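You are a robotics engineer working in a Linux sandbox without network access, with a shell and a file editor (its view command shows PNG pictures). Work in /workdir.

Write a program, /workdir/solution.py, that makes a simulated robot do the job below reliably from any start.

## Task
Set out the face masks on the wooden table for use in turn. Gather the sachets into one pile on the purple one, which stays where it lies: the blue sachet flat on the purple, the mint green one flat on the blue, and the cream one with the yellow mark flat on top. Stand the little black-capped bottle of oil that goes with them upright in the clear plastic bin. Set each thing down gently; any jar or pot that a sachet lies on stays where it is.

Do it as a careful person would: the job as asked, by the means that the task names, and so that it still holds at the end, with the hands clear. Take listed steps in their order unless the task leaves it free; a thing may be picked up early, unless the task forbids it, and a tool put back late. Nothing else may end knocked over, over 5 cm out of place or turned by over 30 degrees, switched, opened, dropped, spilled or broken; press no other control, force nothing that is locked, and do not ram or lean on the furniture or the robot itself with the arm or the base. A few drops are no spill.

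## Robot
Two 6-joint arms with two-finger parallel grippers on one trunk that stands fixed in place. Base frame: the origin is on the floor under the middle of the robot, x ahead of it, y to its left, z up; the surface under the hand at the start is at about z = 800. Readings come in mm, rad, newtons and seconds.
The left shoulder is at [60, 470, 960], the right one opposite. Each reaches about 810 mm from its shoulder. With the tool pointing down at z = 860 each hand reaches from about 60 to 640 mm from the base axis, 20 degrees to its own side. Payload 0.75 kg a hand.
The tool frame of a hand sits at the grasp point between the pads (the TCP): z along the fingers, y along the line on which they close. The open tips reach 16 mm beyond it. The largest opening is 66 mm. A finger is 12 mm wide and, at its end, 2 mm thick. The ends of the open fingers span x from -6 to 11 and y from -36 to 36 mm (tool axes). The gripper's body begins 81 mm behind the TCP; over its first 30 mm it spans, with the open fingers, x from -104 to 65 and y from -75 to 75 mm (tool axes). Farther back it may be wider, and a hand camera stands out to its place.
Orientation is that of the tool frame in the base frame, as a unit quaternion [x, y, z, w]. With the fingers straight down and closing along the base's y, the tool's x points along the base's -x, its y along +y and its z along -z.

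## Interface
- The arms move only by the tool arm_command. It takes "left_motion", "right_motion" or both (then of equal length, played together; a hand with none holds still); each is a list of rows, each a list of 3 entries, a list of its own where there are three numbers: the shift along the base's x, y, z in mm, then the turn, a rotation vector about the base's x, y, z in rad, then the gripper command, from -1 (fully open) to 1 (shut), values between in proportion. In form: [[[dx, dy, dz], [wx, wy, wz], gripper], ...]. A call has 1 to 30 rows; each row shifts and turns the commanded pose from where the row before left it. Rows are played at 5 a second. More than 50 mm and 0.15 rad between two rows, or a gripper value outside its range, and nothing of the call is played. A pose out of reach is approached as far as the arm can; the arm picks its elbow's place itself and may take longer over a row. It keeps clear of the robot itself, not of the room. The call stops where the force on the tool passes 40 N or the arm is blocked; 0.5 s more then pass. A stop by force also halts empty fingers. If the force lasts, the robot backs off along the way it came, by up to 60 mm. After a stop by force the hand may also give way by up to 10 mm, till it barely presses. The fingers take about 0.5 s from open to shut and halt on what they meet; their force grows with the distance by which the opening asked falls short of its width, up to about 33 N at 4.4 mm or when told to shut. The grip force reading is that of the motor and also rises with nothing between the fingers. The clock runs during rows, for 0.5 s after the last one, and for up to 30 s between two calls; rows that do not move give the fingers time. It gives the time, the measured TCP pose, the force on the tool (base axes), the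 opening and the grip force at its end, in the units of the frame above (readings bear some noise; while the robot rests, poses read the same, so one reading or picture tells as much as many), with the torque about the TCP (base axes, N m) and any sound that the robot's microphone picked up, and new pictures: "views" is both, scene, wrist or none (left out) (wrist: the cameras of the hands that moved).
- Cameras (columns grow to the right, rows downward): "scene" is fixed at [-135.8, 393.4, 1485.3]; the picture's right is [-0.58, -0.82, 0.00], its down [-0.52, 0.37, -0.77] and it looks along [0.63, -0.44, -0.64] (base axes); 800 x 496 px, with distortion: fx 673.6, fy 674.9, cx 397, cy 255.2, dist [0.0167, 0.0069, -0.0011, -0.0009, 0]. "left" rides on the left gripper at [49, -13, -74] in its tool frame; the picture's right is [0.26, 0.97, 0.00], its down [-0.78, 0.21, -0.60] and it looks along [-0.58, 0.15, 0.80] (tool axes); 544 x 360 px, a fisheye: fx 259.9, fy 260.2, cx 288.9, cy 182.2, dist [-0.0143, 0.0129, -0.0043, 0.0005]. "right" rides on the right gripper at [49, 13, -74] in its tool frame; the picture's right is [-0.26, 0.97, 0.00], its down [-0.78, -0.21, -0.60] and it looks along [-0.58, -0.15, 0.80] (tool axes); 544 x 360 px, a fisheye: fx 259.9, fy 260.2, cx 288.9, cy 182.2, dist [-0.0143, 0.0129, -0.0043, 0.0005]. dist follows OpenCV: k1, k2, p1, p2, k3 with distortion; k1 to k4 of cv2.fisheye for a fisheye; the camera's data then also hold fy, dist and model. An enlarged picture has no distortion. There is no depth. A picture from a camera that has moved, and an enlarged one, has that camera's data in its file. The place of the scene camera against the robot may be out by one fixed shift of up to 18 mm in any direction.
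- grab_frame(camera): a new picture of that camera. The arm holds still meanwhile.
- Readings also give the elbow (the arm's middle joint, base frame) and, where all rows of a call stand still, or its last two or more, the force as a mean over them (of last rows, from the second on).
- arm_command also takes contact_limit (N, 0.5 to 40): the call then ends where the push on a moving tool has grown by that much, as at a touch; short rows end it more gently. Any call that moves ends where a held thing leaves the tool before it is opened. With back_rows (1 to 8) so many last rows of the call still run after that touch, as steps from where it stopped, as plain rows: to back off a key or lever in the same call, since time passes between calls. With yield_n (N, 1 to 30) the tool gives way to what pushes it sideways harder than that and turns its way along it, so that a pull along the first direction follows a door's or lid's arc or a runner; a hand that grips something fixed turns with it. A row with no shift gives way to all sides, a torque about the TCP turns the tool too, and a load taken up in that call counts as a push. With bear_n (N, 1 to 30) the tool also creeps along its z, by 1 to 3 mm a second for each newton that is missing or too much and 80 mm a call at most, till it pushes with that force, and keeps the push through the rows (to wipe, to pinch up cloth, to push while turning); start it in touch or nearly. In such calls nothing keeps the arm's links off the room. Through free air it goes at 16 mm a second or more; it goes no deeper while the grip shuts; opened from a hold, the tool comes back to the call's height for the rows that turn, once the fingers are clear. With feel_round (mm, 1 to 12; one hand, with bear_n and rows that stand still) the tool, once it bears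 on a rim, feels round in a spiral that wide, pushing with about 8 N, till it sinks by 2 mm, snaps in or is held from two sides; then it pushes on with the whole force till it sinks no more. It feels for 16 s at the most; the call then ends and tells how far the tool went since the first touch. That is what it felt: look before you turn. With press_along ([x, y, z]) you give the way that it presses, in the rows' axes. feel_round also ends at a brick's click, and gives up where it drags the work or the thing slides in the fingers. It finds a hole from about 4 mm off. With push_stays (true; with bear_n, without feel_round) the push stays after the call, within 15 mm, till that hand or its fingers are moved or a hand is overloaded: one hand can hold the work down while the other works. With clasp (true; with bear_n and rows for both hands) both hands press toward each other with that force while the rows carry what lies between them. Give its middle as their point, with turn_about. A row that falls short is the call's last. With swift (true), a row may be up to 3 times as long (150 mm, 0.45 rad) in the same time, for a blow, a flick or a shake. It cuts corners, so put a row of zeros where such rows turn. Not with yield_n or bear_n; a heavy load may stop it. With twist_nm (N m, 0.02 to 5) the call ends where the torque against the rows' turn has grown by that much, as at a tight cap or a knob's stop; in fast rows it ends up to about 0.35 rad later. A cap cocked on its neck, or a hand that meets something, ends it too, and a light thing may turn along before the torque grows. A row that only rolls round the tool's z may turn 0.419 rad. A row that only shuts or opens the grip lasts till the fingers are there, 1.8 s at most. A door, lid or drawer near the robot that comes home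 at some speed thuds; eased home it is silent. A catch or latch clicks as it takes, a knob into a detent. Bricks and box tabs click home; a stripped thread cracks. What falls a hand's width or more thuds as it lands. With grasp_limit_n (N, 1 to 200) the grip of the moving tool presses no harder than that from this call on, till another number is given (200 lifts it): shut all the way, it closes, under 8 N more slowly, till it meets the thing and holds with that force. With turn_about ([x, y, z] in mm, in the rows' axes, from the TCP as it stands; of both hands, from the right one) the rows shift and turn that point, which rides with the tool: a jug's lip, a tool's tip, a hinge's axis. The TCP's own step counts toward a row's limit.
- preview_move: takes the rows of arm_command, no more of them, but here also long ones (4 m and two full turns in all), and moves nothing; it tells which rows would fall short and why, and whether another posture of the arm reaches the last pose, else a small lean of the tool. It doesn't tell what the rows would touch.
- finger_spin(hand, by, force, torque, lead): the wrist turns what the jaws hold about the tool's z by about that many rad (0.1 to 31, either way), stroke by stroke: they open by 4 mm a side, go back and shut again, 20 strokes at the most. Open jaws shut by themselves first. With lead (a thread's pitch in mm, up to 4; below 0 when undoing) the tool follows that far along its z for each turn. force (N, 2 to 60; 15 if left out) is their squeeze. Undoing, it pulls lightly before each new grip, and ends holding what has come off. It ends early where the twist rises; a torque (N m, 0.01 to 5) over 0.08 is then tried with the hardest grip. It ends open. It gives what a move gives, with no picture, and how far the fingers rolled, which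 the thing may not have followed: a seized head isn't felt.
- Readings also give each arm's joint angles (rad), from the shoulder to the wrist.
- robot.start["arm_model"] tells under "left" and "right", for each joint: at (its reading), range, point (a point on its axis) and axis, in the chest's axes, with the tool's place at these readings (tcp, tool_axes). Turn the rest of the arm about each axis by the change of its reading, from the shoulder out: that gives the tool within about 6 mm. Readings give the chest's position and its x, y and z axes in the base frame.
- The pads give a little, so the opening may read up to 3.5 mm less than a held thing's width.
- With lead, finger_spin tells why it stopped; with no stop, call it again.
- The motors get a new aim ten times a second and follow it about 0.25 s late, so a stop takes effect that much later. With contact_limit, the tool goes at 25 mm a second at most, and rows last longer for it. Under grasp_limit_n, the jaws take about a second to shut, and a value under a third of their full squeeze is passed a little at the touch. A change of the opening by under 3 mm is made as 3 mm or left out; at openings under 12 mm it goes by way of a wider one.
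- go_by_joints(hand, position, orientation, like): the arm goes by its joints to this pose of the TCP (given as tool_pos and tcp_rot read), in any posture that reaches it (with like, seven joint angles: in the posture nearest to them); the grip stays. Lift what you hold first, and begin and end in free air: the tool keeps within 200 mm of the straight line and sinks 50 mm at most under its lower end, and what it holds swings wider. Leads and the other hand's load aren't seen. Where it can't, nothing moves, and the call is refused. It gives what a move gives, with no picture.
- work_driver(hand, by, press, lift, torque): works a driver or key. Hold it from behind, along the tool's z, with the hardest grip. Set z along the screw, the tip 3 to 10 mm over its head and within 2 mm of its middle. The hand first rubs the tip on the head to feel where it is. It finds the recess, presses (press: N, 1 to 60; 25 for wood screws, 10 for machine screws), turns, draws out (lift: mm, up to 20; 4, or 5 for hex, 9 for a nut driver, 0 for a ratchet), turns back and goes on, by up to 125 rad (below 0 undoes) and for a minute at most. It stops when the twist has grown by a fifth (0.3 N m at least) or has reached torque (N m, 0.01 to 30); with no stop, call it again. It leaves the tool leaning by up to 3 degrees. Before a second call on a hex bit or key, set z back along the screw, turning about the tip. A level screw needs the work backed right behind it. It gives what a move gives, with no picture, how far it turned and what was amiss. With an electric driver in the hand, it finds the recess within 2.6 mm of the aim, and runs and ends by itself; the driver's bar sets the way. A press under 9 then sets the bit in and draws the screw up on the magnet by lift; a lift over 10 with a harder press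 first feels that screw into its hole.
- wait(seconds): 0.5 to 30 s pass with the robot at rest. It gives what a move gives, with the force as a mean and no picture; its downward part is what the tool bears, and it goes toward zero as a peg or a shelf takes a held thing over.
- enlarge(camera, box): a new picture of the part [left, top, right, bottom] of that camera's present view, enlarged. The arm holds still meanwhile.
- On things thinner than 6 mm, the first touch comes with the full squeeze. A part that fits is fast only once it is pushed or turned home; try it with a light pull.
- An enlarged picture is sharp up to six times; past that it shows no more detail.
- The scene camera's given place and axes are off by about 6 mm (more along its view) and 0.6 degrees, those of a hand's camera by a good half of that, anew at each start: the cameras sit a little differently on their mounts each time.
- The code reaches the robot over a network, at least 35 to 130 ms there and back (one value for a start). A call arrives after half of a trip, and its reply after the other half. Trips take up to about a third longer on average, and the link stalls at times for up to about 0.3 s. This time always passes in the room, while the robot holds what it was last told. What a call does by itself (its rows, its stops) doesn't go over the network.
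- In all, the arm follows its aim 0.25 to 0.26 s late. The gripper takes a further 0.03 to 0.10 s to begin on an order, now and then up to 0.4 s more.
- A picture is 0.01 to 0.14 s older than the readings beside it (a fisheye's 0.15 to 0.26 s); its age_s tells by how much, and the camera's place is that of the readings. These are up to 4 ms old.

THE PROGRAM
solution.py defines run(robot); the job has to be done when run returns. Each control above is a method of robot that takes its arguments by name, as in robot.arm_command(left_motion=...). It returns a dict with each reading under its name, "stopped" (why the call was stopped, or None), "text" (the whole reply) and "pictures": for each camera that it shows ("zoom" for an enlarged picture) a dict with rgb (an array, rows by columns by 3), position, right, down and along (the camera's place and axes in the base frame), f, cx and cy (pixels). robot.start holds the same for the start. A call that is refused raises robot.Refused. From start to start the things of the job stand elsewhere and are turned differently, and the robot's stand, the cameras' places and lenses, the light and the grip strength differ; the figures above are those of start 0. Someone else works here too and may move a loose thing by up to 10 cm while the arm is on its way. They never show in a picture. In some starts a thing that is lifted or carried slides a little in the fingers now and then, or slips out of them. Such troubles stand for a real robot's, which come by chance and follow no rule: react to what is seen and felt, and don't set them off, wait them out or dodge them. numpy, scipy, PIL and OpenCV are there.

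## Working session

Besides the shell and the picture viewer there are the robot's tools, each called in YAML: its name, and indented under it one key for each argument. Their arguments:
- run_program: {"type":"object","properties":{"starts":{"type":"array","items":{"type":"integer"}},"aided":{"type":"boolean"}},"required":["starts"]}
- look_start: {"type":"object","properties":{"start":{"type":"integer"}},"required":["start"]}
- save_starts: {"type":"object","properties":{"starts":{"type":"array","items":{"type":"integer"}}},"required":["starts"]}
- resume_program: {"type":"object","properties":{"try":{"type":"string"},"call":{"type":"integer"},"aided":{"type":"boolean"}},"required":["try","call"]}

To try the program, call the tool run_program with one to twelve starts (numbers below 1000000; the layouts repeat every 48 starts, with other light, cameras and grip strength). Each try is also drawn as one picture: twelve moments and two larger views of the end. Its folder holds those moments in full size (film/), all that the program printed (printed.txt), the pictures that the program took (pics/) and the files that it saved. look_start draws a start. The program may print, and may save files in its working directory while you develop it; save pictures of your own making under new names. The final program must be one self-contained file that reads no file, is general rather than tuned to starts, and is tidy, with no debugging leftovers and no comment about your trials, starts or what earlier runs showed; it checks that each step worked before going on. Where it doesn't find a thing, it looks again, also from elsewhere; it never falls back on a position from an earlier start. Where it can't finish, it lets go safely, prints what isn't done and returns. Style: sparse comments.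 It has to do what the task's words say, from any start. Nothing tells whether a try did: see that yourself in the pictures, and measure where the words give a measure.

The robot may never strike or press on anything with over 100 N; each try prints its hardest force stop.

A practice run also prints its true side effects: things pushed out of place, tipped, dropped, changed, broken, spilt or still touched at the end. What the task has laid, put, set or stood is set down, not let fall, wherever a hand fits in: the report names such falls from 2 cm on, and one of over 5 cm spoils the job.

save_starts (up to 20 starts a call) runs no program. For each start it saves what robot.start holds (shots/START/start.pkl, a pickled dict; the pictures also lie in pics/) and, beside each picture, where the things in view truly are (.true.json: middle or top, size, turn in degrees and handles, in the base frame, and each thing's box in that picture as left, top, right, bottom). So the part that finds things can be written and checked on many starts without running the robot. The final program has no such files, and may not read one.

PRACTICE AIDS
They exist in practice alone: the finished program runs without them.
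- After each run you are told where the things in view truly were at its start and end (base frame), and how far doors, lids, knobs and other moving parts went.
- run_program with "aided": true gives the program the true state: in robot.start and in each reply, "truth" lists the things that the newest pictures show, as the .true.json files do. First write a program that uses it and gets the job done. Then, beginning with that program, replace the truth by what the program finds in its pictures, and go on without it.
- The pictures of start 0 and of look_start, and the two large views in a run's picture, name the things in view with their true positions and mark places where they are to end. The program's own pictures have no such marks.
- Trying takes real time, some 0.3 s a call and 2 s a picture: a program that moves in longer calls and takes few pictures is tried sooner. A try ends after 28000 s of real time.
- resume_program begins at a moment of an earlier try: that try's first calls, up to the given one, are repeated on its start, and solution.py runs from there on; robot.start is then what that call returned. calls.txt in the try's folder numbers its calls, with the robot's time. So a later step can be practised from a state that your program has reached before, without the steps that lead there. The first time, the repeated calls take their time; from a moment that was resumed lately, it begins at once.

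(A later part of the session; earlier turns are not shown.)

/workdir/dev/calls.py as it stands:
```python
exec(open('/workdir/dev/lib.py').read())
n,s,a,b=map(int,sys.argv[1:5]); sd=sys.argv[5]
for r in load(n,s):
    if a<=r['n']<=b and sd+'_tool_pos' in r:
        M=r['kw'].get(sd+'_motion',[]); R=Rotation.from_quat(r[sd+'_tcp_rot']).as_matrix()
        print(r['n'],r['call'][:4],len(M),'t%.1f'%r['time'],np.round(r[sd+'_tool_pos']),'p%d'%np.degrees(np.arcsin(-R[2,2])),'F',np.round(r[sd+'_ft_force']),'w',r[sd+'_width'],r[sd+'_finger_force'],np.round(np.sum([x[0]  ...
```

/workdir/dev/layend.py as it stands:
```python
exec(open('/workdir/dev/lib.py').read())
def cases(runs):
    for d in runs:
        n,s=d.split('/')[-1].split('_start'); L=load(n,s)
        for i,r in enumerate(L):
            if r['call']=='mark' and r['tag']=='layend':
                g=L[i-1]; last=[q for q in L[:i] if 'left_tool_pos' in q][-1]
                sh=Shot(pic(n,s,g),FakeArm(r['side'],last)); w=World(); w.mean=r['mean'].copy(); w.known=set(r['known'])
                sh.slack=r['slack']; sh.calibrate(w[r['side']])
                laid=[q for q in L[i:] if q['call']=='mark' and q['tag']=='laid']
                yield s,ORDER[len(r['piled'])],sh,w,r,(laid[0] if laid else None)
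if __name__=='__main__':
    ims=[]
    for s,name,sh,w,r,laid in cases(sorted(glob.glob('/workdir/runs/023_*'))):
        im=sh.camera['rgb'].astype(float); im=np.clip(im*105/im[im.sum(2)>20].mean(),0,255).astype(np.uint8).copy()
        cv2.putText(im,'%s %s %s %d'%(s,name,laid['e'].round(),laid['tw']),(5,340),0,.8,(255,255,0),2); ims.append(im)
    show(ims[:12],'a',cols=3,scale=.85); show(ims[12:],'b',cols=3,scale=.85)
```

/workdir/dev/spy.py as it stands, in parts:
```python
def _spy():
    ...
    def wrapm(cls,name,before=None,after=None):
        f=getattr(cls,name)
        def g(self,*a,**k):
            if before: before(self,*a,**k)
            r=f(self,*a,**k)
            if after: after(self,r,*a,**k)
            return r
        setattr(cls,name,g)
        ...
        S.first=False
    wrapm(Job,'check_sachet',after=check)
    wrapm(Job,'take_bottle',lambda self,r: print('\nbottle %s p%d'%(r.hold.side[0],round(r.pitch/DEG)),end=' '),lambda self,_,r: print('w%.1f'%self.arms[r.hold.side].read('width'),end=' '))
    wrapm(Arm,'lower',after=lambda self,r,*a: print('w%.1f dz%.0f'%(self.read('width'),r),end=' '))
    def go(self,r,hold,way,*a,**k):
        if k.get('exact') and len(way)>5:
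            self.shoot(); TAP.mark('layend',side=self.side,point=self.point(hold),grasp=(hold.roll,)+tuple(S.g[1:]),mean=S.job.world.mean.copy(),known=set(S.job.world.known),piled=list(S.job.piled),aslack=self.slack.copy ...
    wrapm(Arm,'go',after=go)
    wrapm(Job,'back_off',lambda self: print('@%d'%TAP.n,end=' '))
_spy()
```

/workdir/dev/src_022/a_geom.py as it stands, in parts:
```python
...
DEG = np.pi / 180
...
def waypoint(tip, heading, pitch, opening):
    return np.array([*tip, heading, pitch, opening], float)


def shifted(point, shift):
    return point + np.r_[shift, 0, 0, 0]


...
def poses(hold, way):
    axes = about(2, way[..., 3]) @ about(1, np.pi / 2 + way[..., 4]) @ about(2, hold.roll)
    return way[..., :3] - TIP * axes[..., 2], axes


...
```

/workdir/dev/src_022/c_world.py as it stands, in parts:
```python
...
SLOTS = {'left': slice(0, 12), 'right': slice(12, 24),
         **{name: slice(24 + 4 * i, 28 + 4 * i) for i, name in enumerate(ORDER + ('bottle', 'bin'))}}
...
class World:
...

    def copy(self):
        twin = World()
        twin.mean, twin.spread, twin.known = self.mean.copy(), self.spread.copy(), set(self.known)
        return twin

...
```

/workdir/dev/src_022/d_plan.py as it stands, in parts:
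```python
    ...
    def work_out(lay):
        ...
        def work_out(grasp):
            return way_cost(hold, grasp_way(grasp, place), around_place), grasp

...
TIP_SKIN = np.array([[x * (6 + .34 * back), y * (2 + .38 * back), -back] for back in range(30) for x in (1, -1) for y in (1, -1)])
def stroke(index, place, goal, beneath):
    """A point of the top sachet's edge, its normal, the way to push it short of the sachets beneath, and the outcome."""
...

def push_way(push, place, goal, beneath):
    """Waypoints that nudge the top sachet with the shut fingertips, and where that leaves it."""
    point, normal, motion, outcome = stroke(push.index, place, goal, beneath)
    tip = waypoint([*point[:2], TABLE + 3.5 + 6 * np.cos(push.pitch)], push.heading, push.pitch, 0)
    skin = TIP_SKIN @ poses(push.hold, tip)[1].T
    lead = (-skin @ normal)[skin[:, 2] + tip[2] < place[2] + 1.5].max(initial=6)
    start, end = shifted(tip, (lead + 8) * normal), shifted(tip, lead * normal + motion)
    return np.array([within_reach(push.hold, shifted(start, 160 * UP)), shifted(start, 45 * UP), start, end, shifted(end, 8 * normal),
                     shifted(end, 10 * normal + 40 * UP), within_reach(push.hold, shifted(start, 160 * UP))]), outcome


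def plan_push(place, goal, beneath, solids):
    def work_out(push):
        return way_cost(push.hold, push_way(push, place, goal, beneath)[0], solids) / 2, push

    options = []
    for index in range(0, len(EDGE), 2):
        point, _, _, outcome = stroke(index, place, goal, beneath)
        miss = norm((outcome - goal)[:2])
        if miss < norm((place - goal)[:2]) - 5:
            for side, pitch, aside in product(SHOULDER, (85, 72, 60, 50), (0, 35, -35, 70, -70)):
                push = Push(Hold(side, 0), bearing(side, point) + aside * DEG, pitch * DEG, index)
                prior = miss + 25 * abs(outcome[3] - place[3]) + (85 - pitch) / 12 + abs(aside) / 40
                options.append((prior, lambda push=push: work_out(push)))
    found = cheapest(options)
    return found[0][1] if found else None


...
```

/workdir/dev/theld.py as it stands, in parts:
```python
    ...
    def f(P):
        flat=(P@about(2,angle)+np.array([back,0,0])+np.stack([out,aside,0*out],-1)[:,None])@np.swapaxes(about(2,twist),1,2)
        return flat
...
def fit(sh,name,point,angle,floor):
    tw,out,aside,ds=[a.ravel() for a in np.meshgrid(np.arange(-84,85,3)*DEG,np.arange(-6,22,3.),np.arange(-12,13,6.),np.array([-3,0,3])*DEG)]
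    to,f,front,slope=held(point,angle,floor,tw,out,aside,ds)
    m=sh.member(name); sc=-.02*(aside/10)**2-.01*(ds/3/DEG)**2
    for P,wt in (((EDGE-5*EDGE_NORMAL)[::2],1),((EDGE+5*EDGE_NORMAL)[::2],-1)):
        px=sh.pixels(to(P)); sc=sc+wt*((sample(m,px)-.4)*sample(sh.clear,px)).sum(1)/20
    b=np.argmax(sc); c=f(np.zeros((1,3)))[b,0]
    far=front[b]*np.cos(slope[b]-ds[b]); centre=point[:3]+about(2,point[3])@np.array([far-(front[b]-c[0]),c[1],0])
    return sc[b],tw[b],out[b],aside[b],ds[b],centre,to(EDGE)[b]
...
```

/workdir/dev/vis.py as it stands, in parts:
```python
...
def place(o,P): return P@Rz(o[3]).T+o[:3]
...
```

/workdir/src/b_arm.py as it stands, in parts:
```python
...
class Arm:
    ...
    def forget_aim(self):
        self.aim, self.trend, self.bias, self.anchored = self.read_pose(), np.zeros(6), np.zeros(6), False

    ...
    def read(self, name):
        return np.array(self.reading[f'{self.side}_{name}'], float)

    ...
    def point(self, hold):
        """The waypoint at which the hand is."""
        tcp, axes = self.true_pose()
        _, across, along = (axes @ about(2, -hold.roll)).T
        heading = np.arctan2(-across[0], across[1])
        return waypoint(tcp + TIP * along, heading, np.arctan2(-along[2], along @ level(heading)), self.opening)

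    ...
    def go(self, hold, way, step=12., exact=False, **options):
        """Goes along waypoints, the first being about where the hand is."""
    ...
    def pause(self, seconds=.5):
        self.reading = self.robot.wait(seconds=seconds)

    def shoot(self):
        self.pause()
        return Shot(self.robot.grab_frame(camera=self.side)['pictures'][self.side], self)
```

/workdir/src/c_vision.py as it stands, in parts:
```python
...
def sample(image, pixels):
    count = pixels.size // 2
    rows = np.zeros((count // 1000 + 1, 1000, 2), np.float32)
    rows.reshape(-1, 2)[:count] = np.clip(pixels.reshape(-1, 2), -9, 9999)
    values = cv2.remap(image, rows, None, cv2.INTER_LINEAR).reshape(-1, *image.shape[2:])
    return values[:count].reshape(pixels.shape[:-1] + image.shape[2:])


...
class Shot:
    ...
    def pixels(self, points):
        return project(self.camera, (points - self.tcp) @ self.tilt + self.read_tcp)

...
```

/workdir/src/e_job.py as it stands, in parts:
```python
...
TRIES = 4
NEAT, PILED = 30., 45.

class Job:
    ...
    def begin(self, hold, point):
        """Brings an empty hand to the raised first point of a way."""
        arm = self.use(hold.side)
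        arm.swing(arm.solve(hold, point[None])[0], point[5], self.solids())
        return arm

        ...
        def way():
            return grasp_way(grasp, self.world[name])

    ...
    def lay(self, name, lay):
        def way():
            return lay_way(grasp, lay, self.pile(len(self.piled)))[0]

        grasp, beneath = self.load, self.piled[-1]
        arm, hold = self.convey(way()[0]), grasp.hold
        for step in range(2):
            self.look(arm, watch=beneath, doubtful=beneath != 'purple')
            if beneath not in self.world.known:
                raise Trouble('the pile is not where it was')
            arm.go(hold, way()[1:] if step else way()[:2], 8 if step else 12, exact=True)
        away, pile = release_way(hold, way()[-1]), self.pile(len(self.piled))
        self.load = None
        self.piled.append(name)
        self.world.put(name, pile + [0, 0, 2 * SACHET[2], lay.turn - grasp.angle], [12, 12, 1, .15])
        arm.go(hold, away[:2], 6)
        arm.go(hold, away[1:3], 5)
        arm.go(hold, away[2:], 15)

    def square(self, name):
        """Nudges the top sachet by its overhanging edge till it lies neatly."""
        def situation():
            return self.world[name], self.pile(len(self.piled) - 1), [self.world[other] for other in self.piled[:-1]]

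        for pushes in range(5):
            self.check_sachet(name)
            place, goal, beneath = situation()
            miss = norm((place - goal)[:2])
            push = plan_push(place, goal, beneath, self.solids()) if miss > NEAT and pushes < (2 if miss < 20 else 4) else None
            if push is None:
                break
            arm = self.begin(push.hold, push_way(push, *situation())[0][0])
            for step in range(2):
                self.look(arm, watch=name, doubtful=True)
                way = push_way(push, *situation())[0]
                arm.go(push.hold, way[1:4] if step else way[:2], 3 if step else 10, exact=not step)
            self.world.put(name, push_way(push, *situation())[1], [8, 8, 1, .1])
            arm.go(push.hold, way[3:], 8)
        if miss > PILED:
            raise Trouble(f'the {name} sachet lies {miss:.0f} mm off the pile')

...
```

View /workdir/view/a.png

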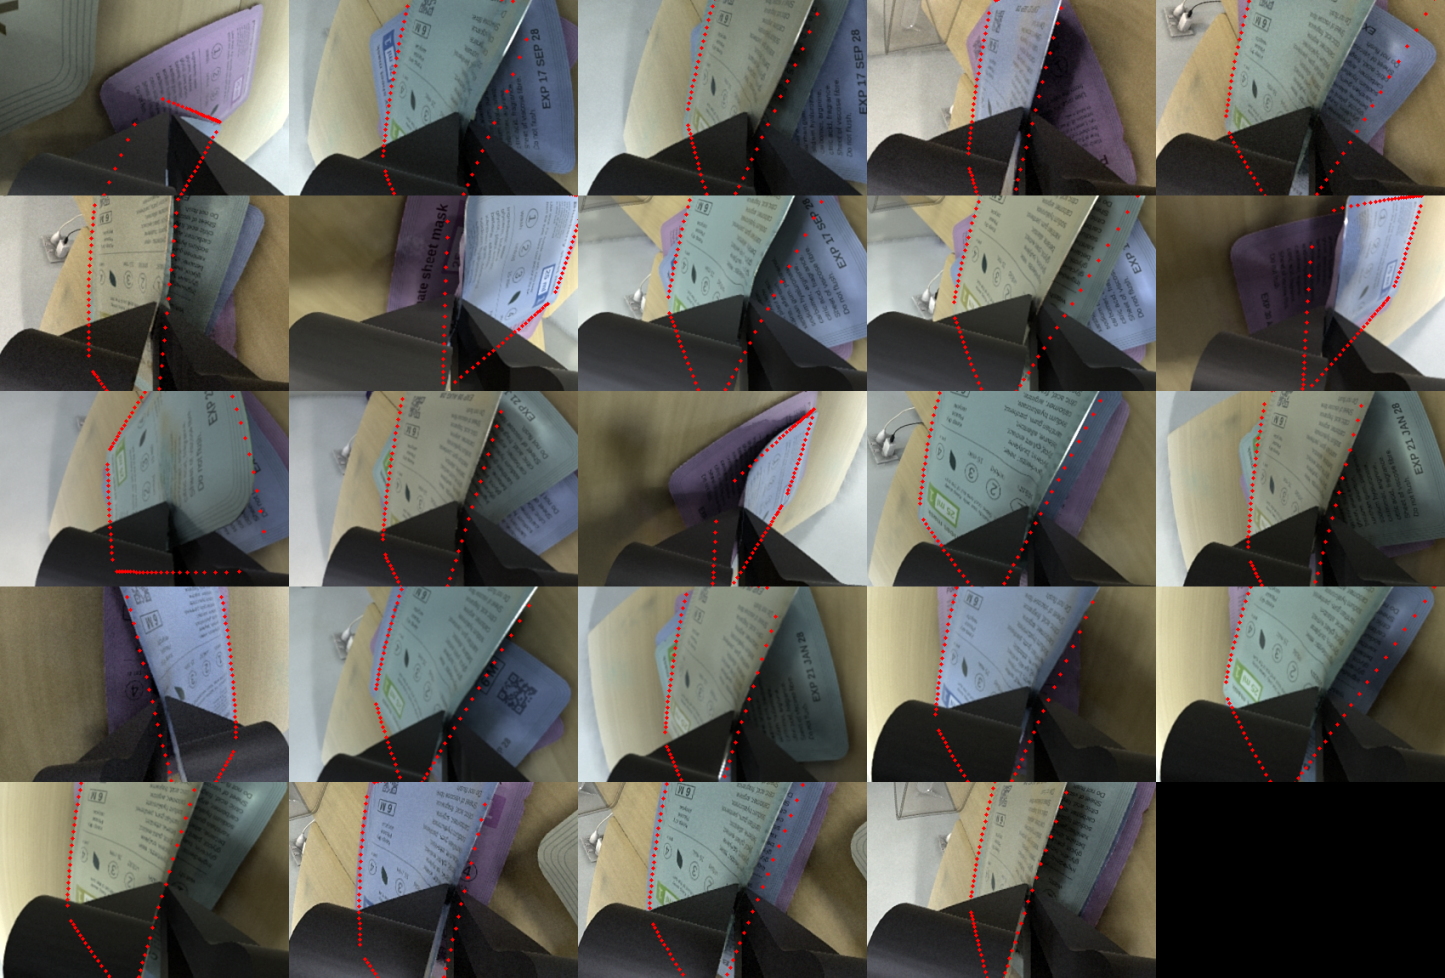

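```bash
cd /workdir; export OMP_NUM_THREADS=1 OPENBLAS_NUM_THREADS=1; python - <<'E'
s=open('/workdir/dev/theld.py').read()
s=s.replace("np.arange(-84,85,3)*DEG,np.arange(-6,22,3.),np.arange(-12,13,6.),np.array([-3,0,3])*DEG","np.arange(-84,85,2)*DEG,np.arange(-15,31,2.),np.array([0.]),np.array([2])*DEG")
s=s.replace("px=sh.pixels(to(P)); sc=sc+wt*((sample(m,px)-.4)*sample(sh.clear,px)).sum(1)/20","px=sh.pixels(to(P)); sc=sc+wt*((sample(m,px)-.4)*sample(sh.clear,px)*(f(P)[...,0]>20)).sum(1)/20")
open('/workdir/dev/theld.py','w').write(s)
E
python dev/theld.py 023; python dev/calls.py 23 22 74 84 left
```

```text
11 blue f144 p46 sc 0.34 tw -58 out 1 as 0 ds 2 [-44. -65.] | true [-41. -71.] -56 | miss [ 3. -7.] 2 0.0s
11 mint f102 p46 sc 0.47 tw 4 out -7 as 0 ds 2 [-15.   2.] | true [16.  4.] 12 | miss [32.  2.] 8 0.0s
11 cream f90 p37 sc 0.43 tw -4 out 3 as 0 ds 2 [-4. -3.] | true [-1. -4.] -3 | miss [ 4. -1.] 1 0.0s
13 blue f102 p38 sc 0.41 tw 24 out 3 as 0 ds 2 [-9. 18.] | true [-1. 19.] 16 | miss [7. 1.] -8 0.0s
13 mint f90 p56 sc 0.45 tw -8 out 1 as 0 ds 2 [-8. -5.] | true [-3.  9.] -7 | miss [ 5. 14.] 1 0.0s
13 cream f66 p47 sc 0.35 tw 8 out -7 as 0 ds 2 [-17.   4.] | true [  3. -33.] -37 | miss [ 19. -37.] -45 0.0s
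16 blue f0 p57 sc 0.50 tw 16 out 13 as 0 ds 2 [ 1. 19.] | true [-8. 10.] 20 | miss [-9. -9.] 4 0.0s
16 mint f90 p46 sc 0.42 tw -16 out -1 as 0 ds 2 [-11. -10.] | true [ 2. -0.] -2 | miss [13. 10.] 14 0.0s
16 cream f90 p47 sc 0.43 tw -10 out 3 as 0 ds 2 [-7. -8.] | true [-4. -8.] -4 | miss [2. 0.] 6 0.0s
18 blue f0 p46 sc 0.55 tw 18 out 9 as 0 ds 2 [-2. 19.] | true [-0. 20.] 17 | miss [2. 1.] -1 0.0s
18 mint f114 p38 sc 0.37 tw -36 out 29 as 0 ds 2 [  9. -42.] | true [  5. -24.] -14 | miss [-4. 18.] 22 0.0s
18 cream f102 p47 sc 0.44 tw 10 out 7 as 0 ds 2 [-3.  8.] | true [-4. 13.] 16 | miss [-1.  4.] 6 0.0s
22 blue f144 p37 sc 0.42 tw -4 out 3 as 0 ds 2 [-6. -7.] | true [ -6. -20.] -15 | miss [ -0. -14.] -11 0.0s
22 mint f90 p57 sc 0.46 tw -10 out 11 as 0 ds 2 [  3. -10.] | true [  6. -14.] -8 | miss [ 3. -4.] 2 0.0s
22 cream f90 p46 sc 0.49 tw -4 out 5 as 0 ds 2 [-3. -3.] | true [-2.  0.] 1 | miss [1. 3.] 5 0.0s
25 blue f90 p47 sc 0.48 tw -4 out 17 as 0 ds 2 [ 9. -4.] | true [11.  5.] 1 | miss [3. 9.] 5 0.0s
25 mint f90 p46 sc 0.50 tw -18 out 3 as 0 ds 2 [ -7. -12.] | true [ -2. -14.] -12 | miss [ 5. -2.] 6 0.0s
25 cream f90 p47 sc 0.45 tw -16 out -3 as 0 ds 2 [-13. -12.] | true [-3. -1.] -6 | miss [10. 10.] 10 0.0s
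8 blue f102 p56 sc 0.45 tw 2 out 3 as 0 ds 2 [-7. -0.] | true [-11.   2.] 4 | miss [-4.  2.] 2 0.0s
8 mint f90 p56 sc 0.46 tw -16 out 1 as 0 ds 2 [-11. -10.] | true [ -6. -14.] -11 | miss [ 5. -4.] 5 0.0s
8 cream f90 p56 sc 0.46 tw 0 out 11 as 0 ds 2 [ 2. -1.] | true [20.  1.] 0 | miss [17.  2.] 0 0.0s
9 blue f102 p57 sc 0.46 tw 6 out 3 as 0 ds 2 [-8.  4.] | true [7. 9.] 10 | miss [15.  4.] 4 0.0s
9 mint f90 p56 sc 0.44 tw -6 out 1 as 0 ds 2 [-9. -4.] | true [ 4. -2.] -2 | miss [13.  3.] 4 0.0s
9 cream f90 p38 sc 0.42 tw -6 out 5 as 0 ds 2 [-2. -5.] | true [-6. 18.] 10 | miss [-4. 22.] 16 0.0s
[3.43 1.89 4.17] [6.48 6.95 3.96]
75 arm_ 6 t142.4 [569.  49. 977.] p56 F [-26.  18.  -6.] w 1.1 32.9 [ 30. -22. -57.] 
76 arm_ 1 t143.3 [572.  47. 979.] p55 F [ 6. -4.  6.] w 1.1 33.0 [1. 0. 0.] 
77 arm_ 1 t144.2 [570.  49. 975.] p56 F [ 30. -22.   4.] w 1.1 33.0 [-3.  4. 23.] 
78 wait 0 t144.9 [569.  49. 976.] p56 F [-21.  15.  -8.] w 1.1 32.7  stopped (left hand): the force on the tool passed its limit at 40 N (t
80 arm_ 25 t150.7 [546.  84. 835.] p57 F [ 4. -3.  6.] w 1.1 33.0 [ -22.   38. -156.] 
81 arm_ 1 t151.5 [545.  86. 836.] p57 F [ 21. -14.  -6.] w 1.2 32.8 [ 3. -1. 30.] 
82 arm_ 1 t152.3 [547.  87. 840.] p57 F [ 17. -12.  -7.] w 1.3 33.1 [1. 3. 4.] 
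83 wait 0 t153.3 [547.  87. 840.] p57 F [ 19. -13.  -8.] w 1.5 33.2  
```

```bash
cd /workdir; export OMP_NUM_THREADS=1 OPENBLAS_NUM_THREADS=1; python dev/calls.py 23 11 26 54 left; python dev/seepics.py 23 11 0; python dev/calls.py 23 13 96 118 left;  python dev/seepics.py 23 13 0
```

```text
27 arm_ 6 t57.9 [334.  67. 901.] p22 F [ 1. -5.  7.] w 47.0 0.1 [  6.  -1. -59.] 
28 wait 0 t59.0 [333.  67. 900.] p22 F [ 0. -3.  6.] w 47.0 0.1  
30 arm_ 5 t61.2 [361.  46. 899.] p22 F [-7. 11.  5.] w 47.0 0.1 [ 29. -25.   4.] 
31 arm_ 1 t62.1 [361.  46. 899.] p22 F [-3.  4. -5.] w 47.0 0.1 [ 0. -2. 12.] 
32 arm_ 9 t65.0 [355.  46. 929.] p22 F [-1.  2. -9.] w 13.2 0.0 [-7.  1. 35.] 
33 arm_ 4 t67.9 [355.  45. 931.] p22 F [ 0.  0. -1.] w 1.5 32.6 [0. 0. 0.] 
34 arm_ 30 t74.5 [ 352.   33. 1116.] p68 F [-13.  19. -15.] w 1.5 32.9 [ -3.  -9. 171.] 
35 arm_ 2 t75.5 [ 353.   33. 1122.] p69 F [-14.  21. -16.] w 1.5 32.8 [-0.  1.  6.] 
36 arm_ 15 t79.2 [ 605.  173. 1108.] p48 F [-24.  15. -12.] w 1.5 32.3 [253. 141. -11.] 
37 wait 0 t80.3 [ 606.  174. 1107.] p48 F [-23.  14. -11.] w 1.5 32.8  
39 arm_ 7 t82.8 [ 631.  162. 1035.] p48 F [ 6. -4.  8.] w 1.5 33.1 [ 25. -13. -79.] 
40 arm_ 1 t83.6 [ 631.  160. 1033.] p48 F [-23.  15.  -8.] w 1.5 32.3 [-0. -6.  6.] 
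41 wait 0 t84.8 [ 631.  159. 1035.] p48 F [-24.  15.  -8.] w 1.5 32.6  
43 arm_ 30 t91.8 [541. 178. 853.] p48 F [ 3. -2.  5.] w 1.5 32.6 [ -92.   20. -191.] 
44 arm_ 1 t92.6 [538. 178. 845.] p48 F [ 3. -3.  5.] w 1.5 33.0 [-2.  0. -7.] 
45 arm_ 1 t93.5 [538. 179. 844.] p48 F [12. -8. -7.] w 1.5 32.8 [ 3.  2. 22.] 
46 arm_ 1 t94.3 [537. 179. 845.] p48 F [ 14. -12.  -6.] w 1.5 33.0 [ 1. -0.  2.] 
47 wait 0 t95.4 [537. 179. 845.] p48 F [ 13. -11.  -7.] w 1.5 33.3  
49 arm_ 2 t97.1 [542. 179. 851.] p48 F [-8.  7. -2.] w 14.4 0.1 [ 7. -1. -2.] 
50 arm_ 4 t98.6 [523. 181. 851.] p48 F [ 15. -11.  -7.] w 14.4 0.1 [-23.   1.   5.] 
51 arm_ 11 t101.4 [ 502.  180. 1002.] p48 F [ -1.   1. -10.] w 14.4 0.1 [-24.   1. 155.] 
52 arm_ 12 t104.5 [ 571.  200. 1019.] p73 F [-27.  14. -11.] w 65.9 0.0 [71. 22. -1.] 
53 wait 0 t105.6 [ 571.  200. 1019.] p73 F [-18.   9.  -6.] w 65.9 0.1  
[6, 9, 12, 16, 19, 23, 26, 29, 38, 42, 48, 54, 57, 60, 65, 71, 74, 79, 85, 88, 91, 96, 103, 107, 110, 116, 119, 122, 127, 134, 138, 142, 148, 152, 155, 158, 162, 165, 168, 177, 198, 202, 207, 217, 238]
96 wait 0 t169.2 [420. 337. 869.] p19 F [-9. -1.  4.] w 45.9 0.1  
98 arm_ 5 t171.2 [408. 308. 868.] p19 F [15.  2. -9.] w 45.9 0.2 [-13. -34.   9.] 
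99 arm_ 1 t172.1 [407. 306. 869.] p19 F [15.  2. -9.] w 45.9 0.1 [-0. -1.  1.] 
100 arm_ 6 t173.9 [408. 310. 885.] p19 F [  7.  -0. -10.] w 13.9 0.1 [ 2.  6. 18.] 
101 arm_ 4 t175.4 [408. 310. 886.] p19 F [ 6. -1. -4.] w 0.7 21.9 [0. 0. 0.] 
102 arm_ 18 t179.6 [ 390.  280. 1068.] p67 F [ 2. -0. -8.] w 0.7 22.2 [-23. -29. 183.] 
103 arm_ 15 t183.2 [ 553.   53. 1067.] p46 F [-20.  13.  -6.] w 1.0 21.7 [ 165. -230.   -6.] 
104 wait 0 t184.3 [ 554.   52. 1068.] p45 F [-19.  14.  -7.] w 1.0 22.1  
106 arm_ 6 t186.5 [ 565.   44. 1007.] p46 F [ 3. -2.  6.] w 1.0 21.7 [ 11.  -7. -66.] 
107 arm_ 1 t187.4 [ 566.   45. 1004.] p46 F [ 4. -2.  6.] w 1.0 21.8 [ 3.  2. -1.] 
108 wait 0 t188.5 [ 566.   46. 1003.] p46 F [ 3. -3.  6.] w 1.3 21.9  
110 arm_ 25 t194.5 [536. 105. 860.] p45 F [ 1. -1.  5.] w 1.0 21.7 [ -30.   60. -148.] 
111 wait 0 t195.6 [536. 105. 859.] p45 F [ 2. -2.  6.] w 1.0 21.9  
113 arm_ 2 t197.3 [540.  99. 866.] p45 F [-15.   7.   4.] w 13.9 0.1 [ 4. -9. 10.] 
114 arm_ 4 t198.8 [530. 114. 863.] p45 F [ 16. -10.  -7.] w 13.9 0.1 [-8. 19. 18.] 
115 arm_ 11 t201.6 [ 516.  129. 1016.] p44 F [ 2. -2. -9.] w 13.9 0.0 [-17.  15. 156.] 
116 arm_ 11 t204.6 [ 486.  129. 1010.] p62 F [-11.   9.  -3.] w 66.0 0.0 [-32.  -3. -30.] 
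117 wait 0 t205.8 [ 486.  129. 1010.] p62 F [-6.  6. -1.] w 66.0 0.1  
[6, 9, 12, 16, 19, 23, 26, 30, 38, 43, 47, 53, 56, 59, 63, 71, 76, 81, 87, 90, 93, 97, 105, 109, 112, 118, 121, 124, 129, 135, 139, 142, 145, 149, 153, 156, 164, 185]Traceback (most recent call last):
  File "/workdir/dev/seepics.py", line 16, in <module>
    show([drawn_on(*shot_at(n,s,L,i),str(L[i]['n'])) for i in I if L[i]['n'] in want],'a',cols=3,scale=.9)
    ~~~~^^^^^^^^^^^^^^^^^^^^^^^^^^^^^^^^^^^^^^^^^^^^^^^^^^^^^^^^^^^^^^^^^^^^^^^^^^^^^^^^^^^^^^^^^^^^^^^^^^
  File "<string>", line 22, in show
ValueError: max() iterable argument is empty
Traceback (most recent call last):
  File "/workdir/dev/seepics.py", line 16, in <module>
    show([drawn_on(*shot_at(n,s,L,i),str(L[i]['n'])) for i in I if L[i]['n'] in want],'a',cols=3,scale=.9)
    ~~~~^^^^^^^^^^^^^^^^^^^^^^^^^^^^^^^^^^^^^^^^^^^^^^^^^^^^^^^^^^^^^^^^^^^^^^^^^^^^^^^^^^^^^^^^^^^^^^^^^^
  File "<string>", line 22, in show
ValueError: max() iterable argument is empty
```

```bash
cd /workdir; export OMP_NUM_THREADS=1 OPENBLAS_NUM_THREADS=1; python dev/seepics.py 23 11 29 38 42 48 54 60 >/dev/null; cp view/a.png view/b.png; python dev/seepics.py 23 13 105 112 121 > /dev/null; python -c "
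import cv2,numpy as np
cv2.imwrite('view/a.png',np.vstack([cv2.imread('view/b.png'),cv2.imread('view/a.png')]))"
```

```text
(no output)
```

View /workdir/view/a.png

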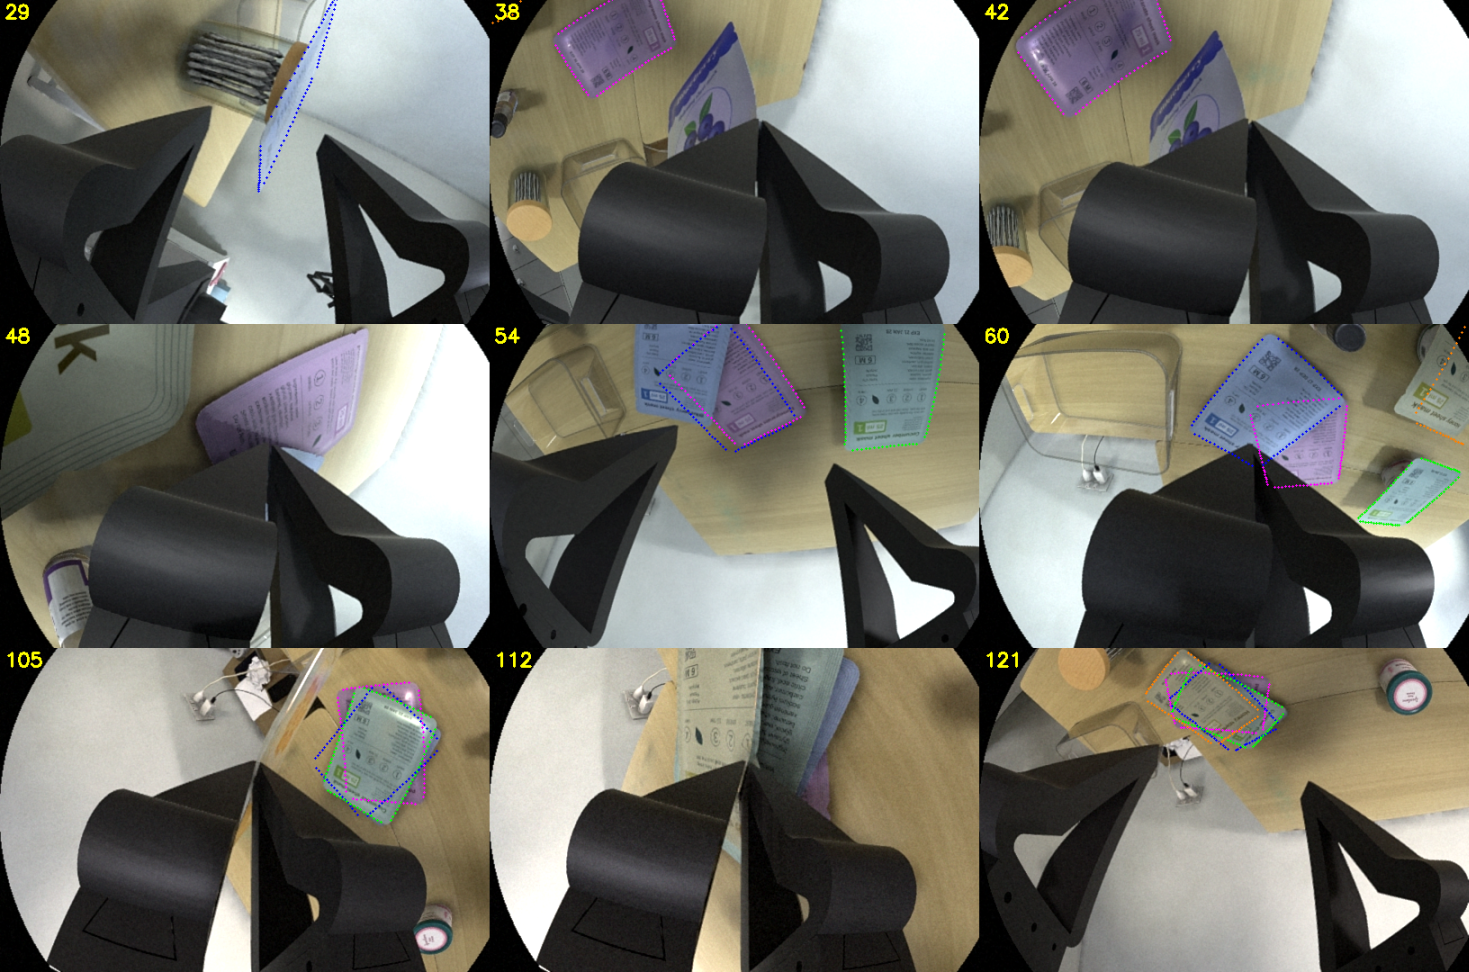

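```bash
cd /workdir; python - <<'E'
def sub(f,a,b,c=1):
    s=open(f).read(); assert s.count(a)>=1,(f,a); open(f,'w').write(s.replace(a,b) if c==0 else s.replace(a,b,c))
B='src/b_arm.py'; J='src/e_job.py'; V='src/c_vision.py'; P='src/d_plan.py'; W='src/c_world.py'
sub(B,'''        self.reading = self.robot.wait(seconds=seconds)
''','''        self.reading = self.robot.wait(seconds=seconds)
        if self.reading['stopped']:
            self.forget_aim()
''')
sub(P,'''def push_way(push, place, goal, beneath):''','''def lead(push, normal, height):
    """How far the shut fingers stand out against a normal, up to a height above their tips."""
    skin = TIP_SKIN @ poses(push.hold, waypoint(np.zeros(3), push.heading, push.pitch, 0))[1].T
    return (-skin @ normal)[skin[:, 2] < height].max(initial=0)


def push_way(push, place, goal, beneath):''')
sub(P,'''    skin = TIP_SKIN @ poses(push.hold, tip)[1].T
    lead = (-skin @ normal)[skin[:, 2] + tip[2] < place[2] + 1.5].max(initial=6)
    start, end = shifted(tip, (lead + 8) * normal), shifted(tip, lead * normal + motion)
''','''    touch = lead(push, normal, max(place[2] + 1.5 - tip[2], 1))
    start, end = shifted(tip, (touch + 9) * normal), shifted(tip, (touch - 2) * normal + motion)
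''')
sub(P,"        point, _, _, outcome = stroke(index, place, goal, beneath)","        point, normal, _, outcome = stroke(index, place, goal, beneath)")
sub(P,'''                prior = miss + 25 * abs(outcome[3] - place[3]) + (85 - pitch) / 12 + abs(aside) / 40
                options.append((prior, lambda push=push: work_out(push)))
''','''                overhang = (lead(push, normal, 18) - lead(push, normal, 3)) / 15
                prior = miss + 25 * abs(outcome[3] - place[3]) + (85 - pitch) / 12 + abs(aside) / 40 + 10 * overhang
                if overhang < .62:
                    options.append((prior, lambda push=push: work_out(push)))
''')
sub(W,'''    def copy(self):''','''    def loosen(self, name, doubt):
        self.spread[SLOTS[name], SLOTS[name]] += np.diag(np.square(doubt))

    def copy(self):''')
sub(J,'''            arm.go(push.hold, way[3:], 8)
''','''            for other in self.piled[:-1]:
                self.world.loosen(other, [3, 3, 0, .03])
            arm.go(push.hold, way[3:], 8)
''')
sub(J,"NEAT, PILED = 30., 45.","NEAT, PILED = 16., 45.")
sub(J,"pushes < (2 if miss < 20 else 4)","pushes < (2 if miss < 24 else 4)")
sub(J,"arm.go(hold, way()[1:] if step else way()[:2], 8 if step else 12, exact=True)","arm.go(hold, way()[1:] if step else way()[:2], 8 if step else 12, exact=step > 0)")
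s=open('dev/spy.py').read()
s=s.replace("    wrapm(Job,'back_off'","""    def begin(self,r,hold,point):
        if point[5]==0: print('[%s%d]'%(hold.side[0],round(point[4]/DEG)),end='')
    wrapm(Job,'begin',after=begin)
    wrapm(Job,'back_off'""")
open('dev/spy.py','w').write(s)
E
dev/mk.sh dev/spy.py
```

```text
(no output)
```

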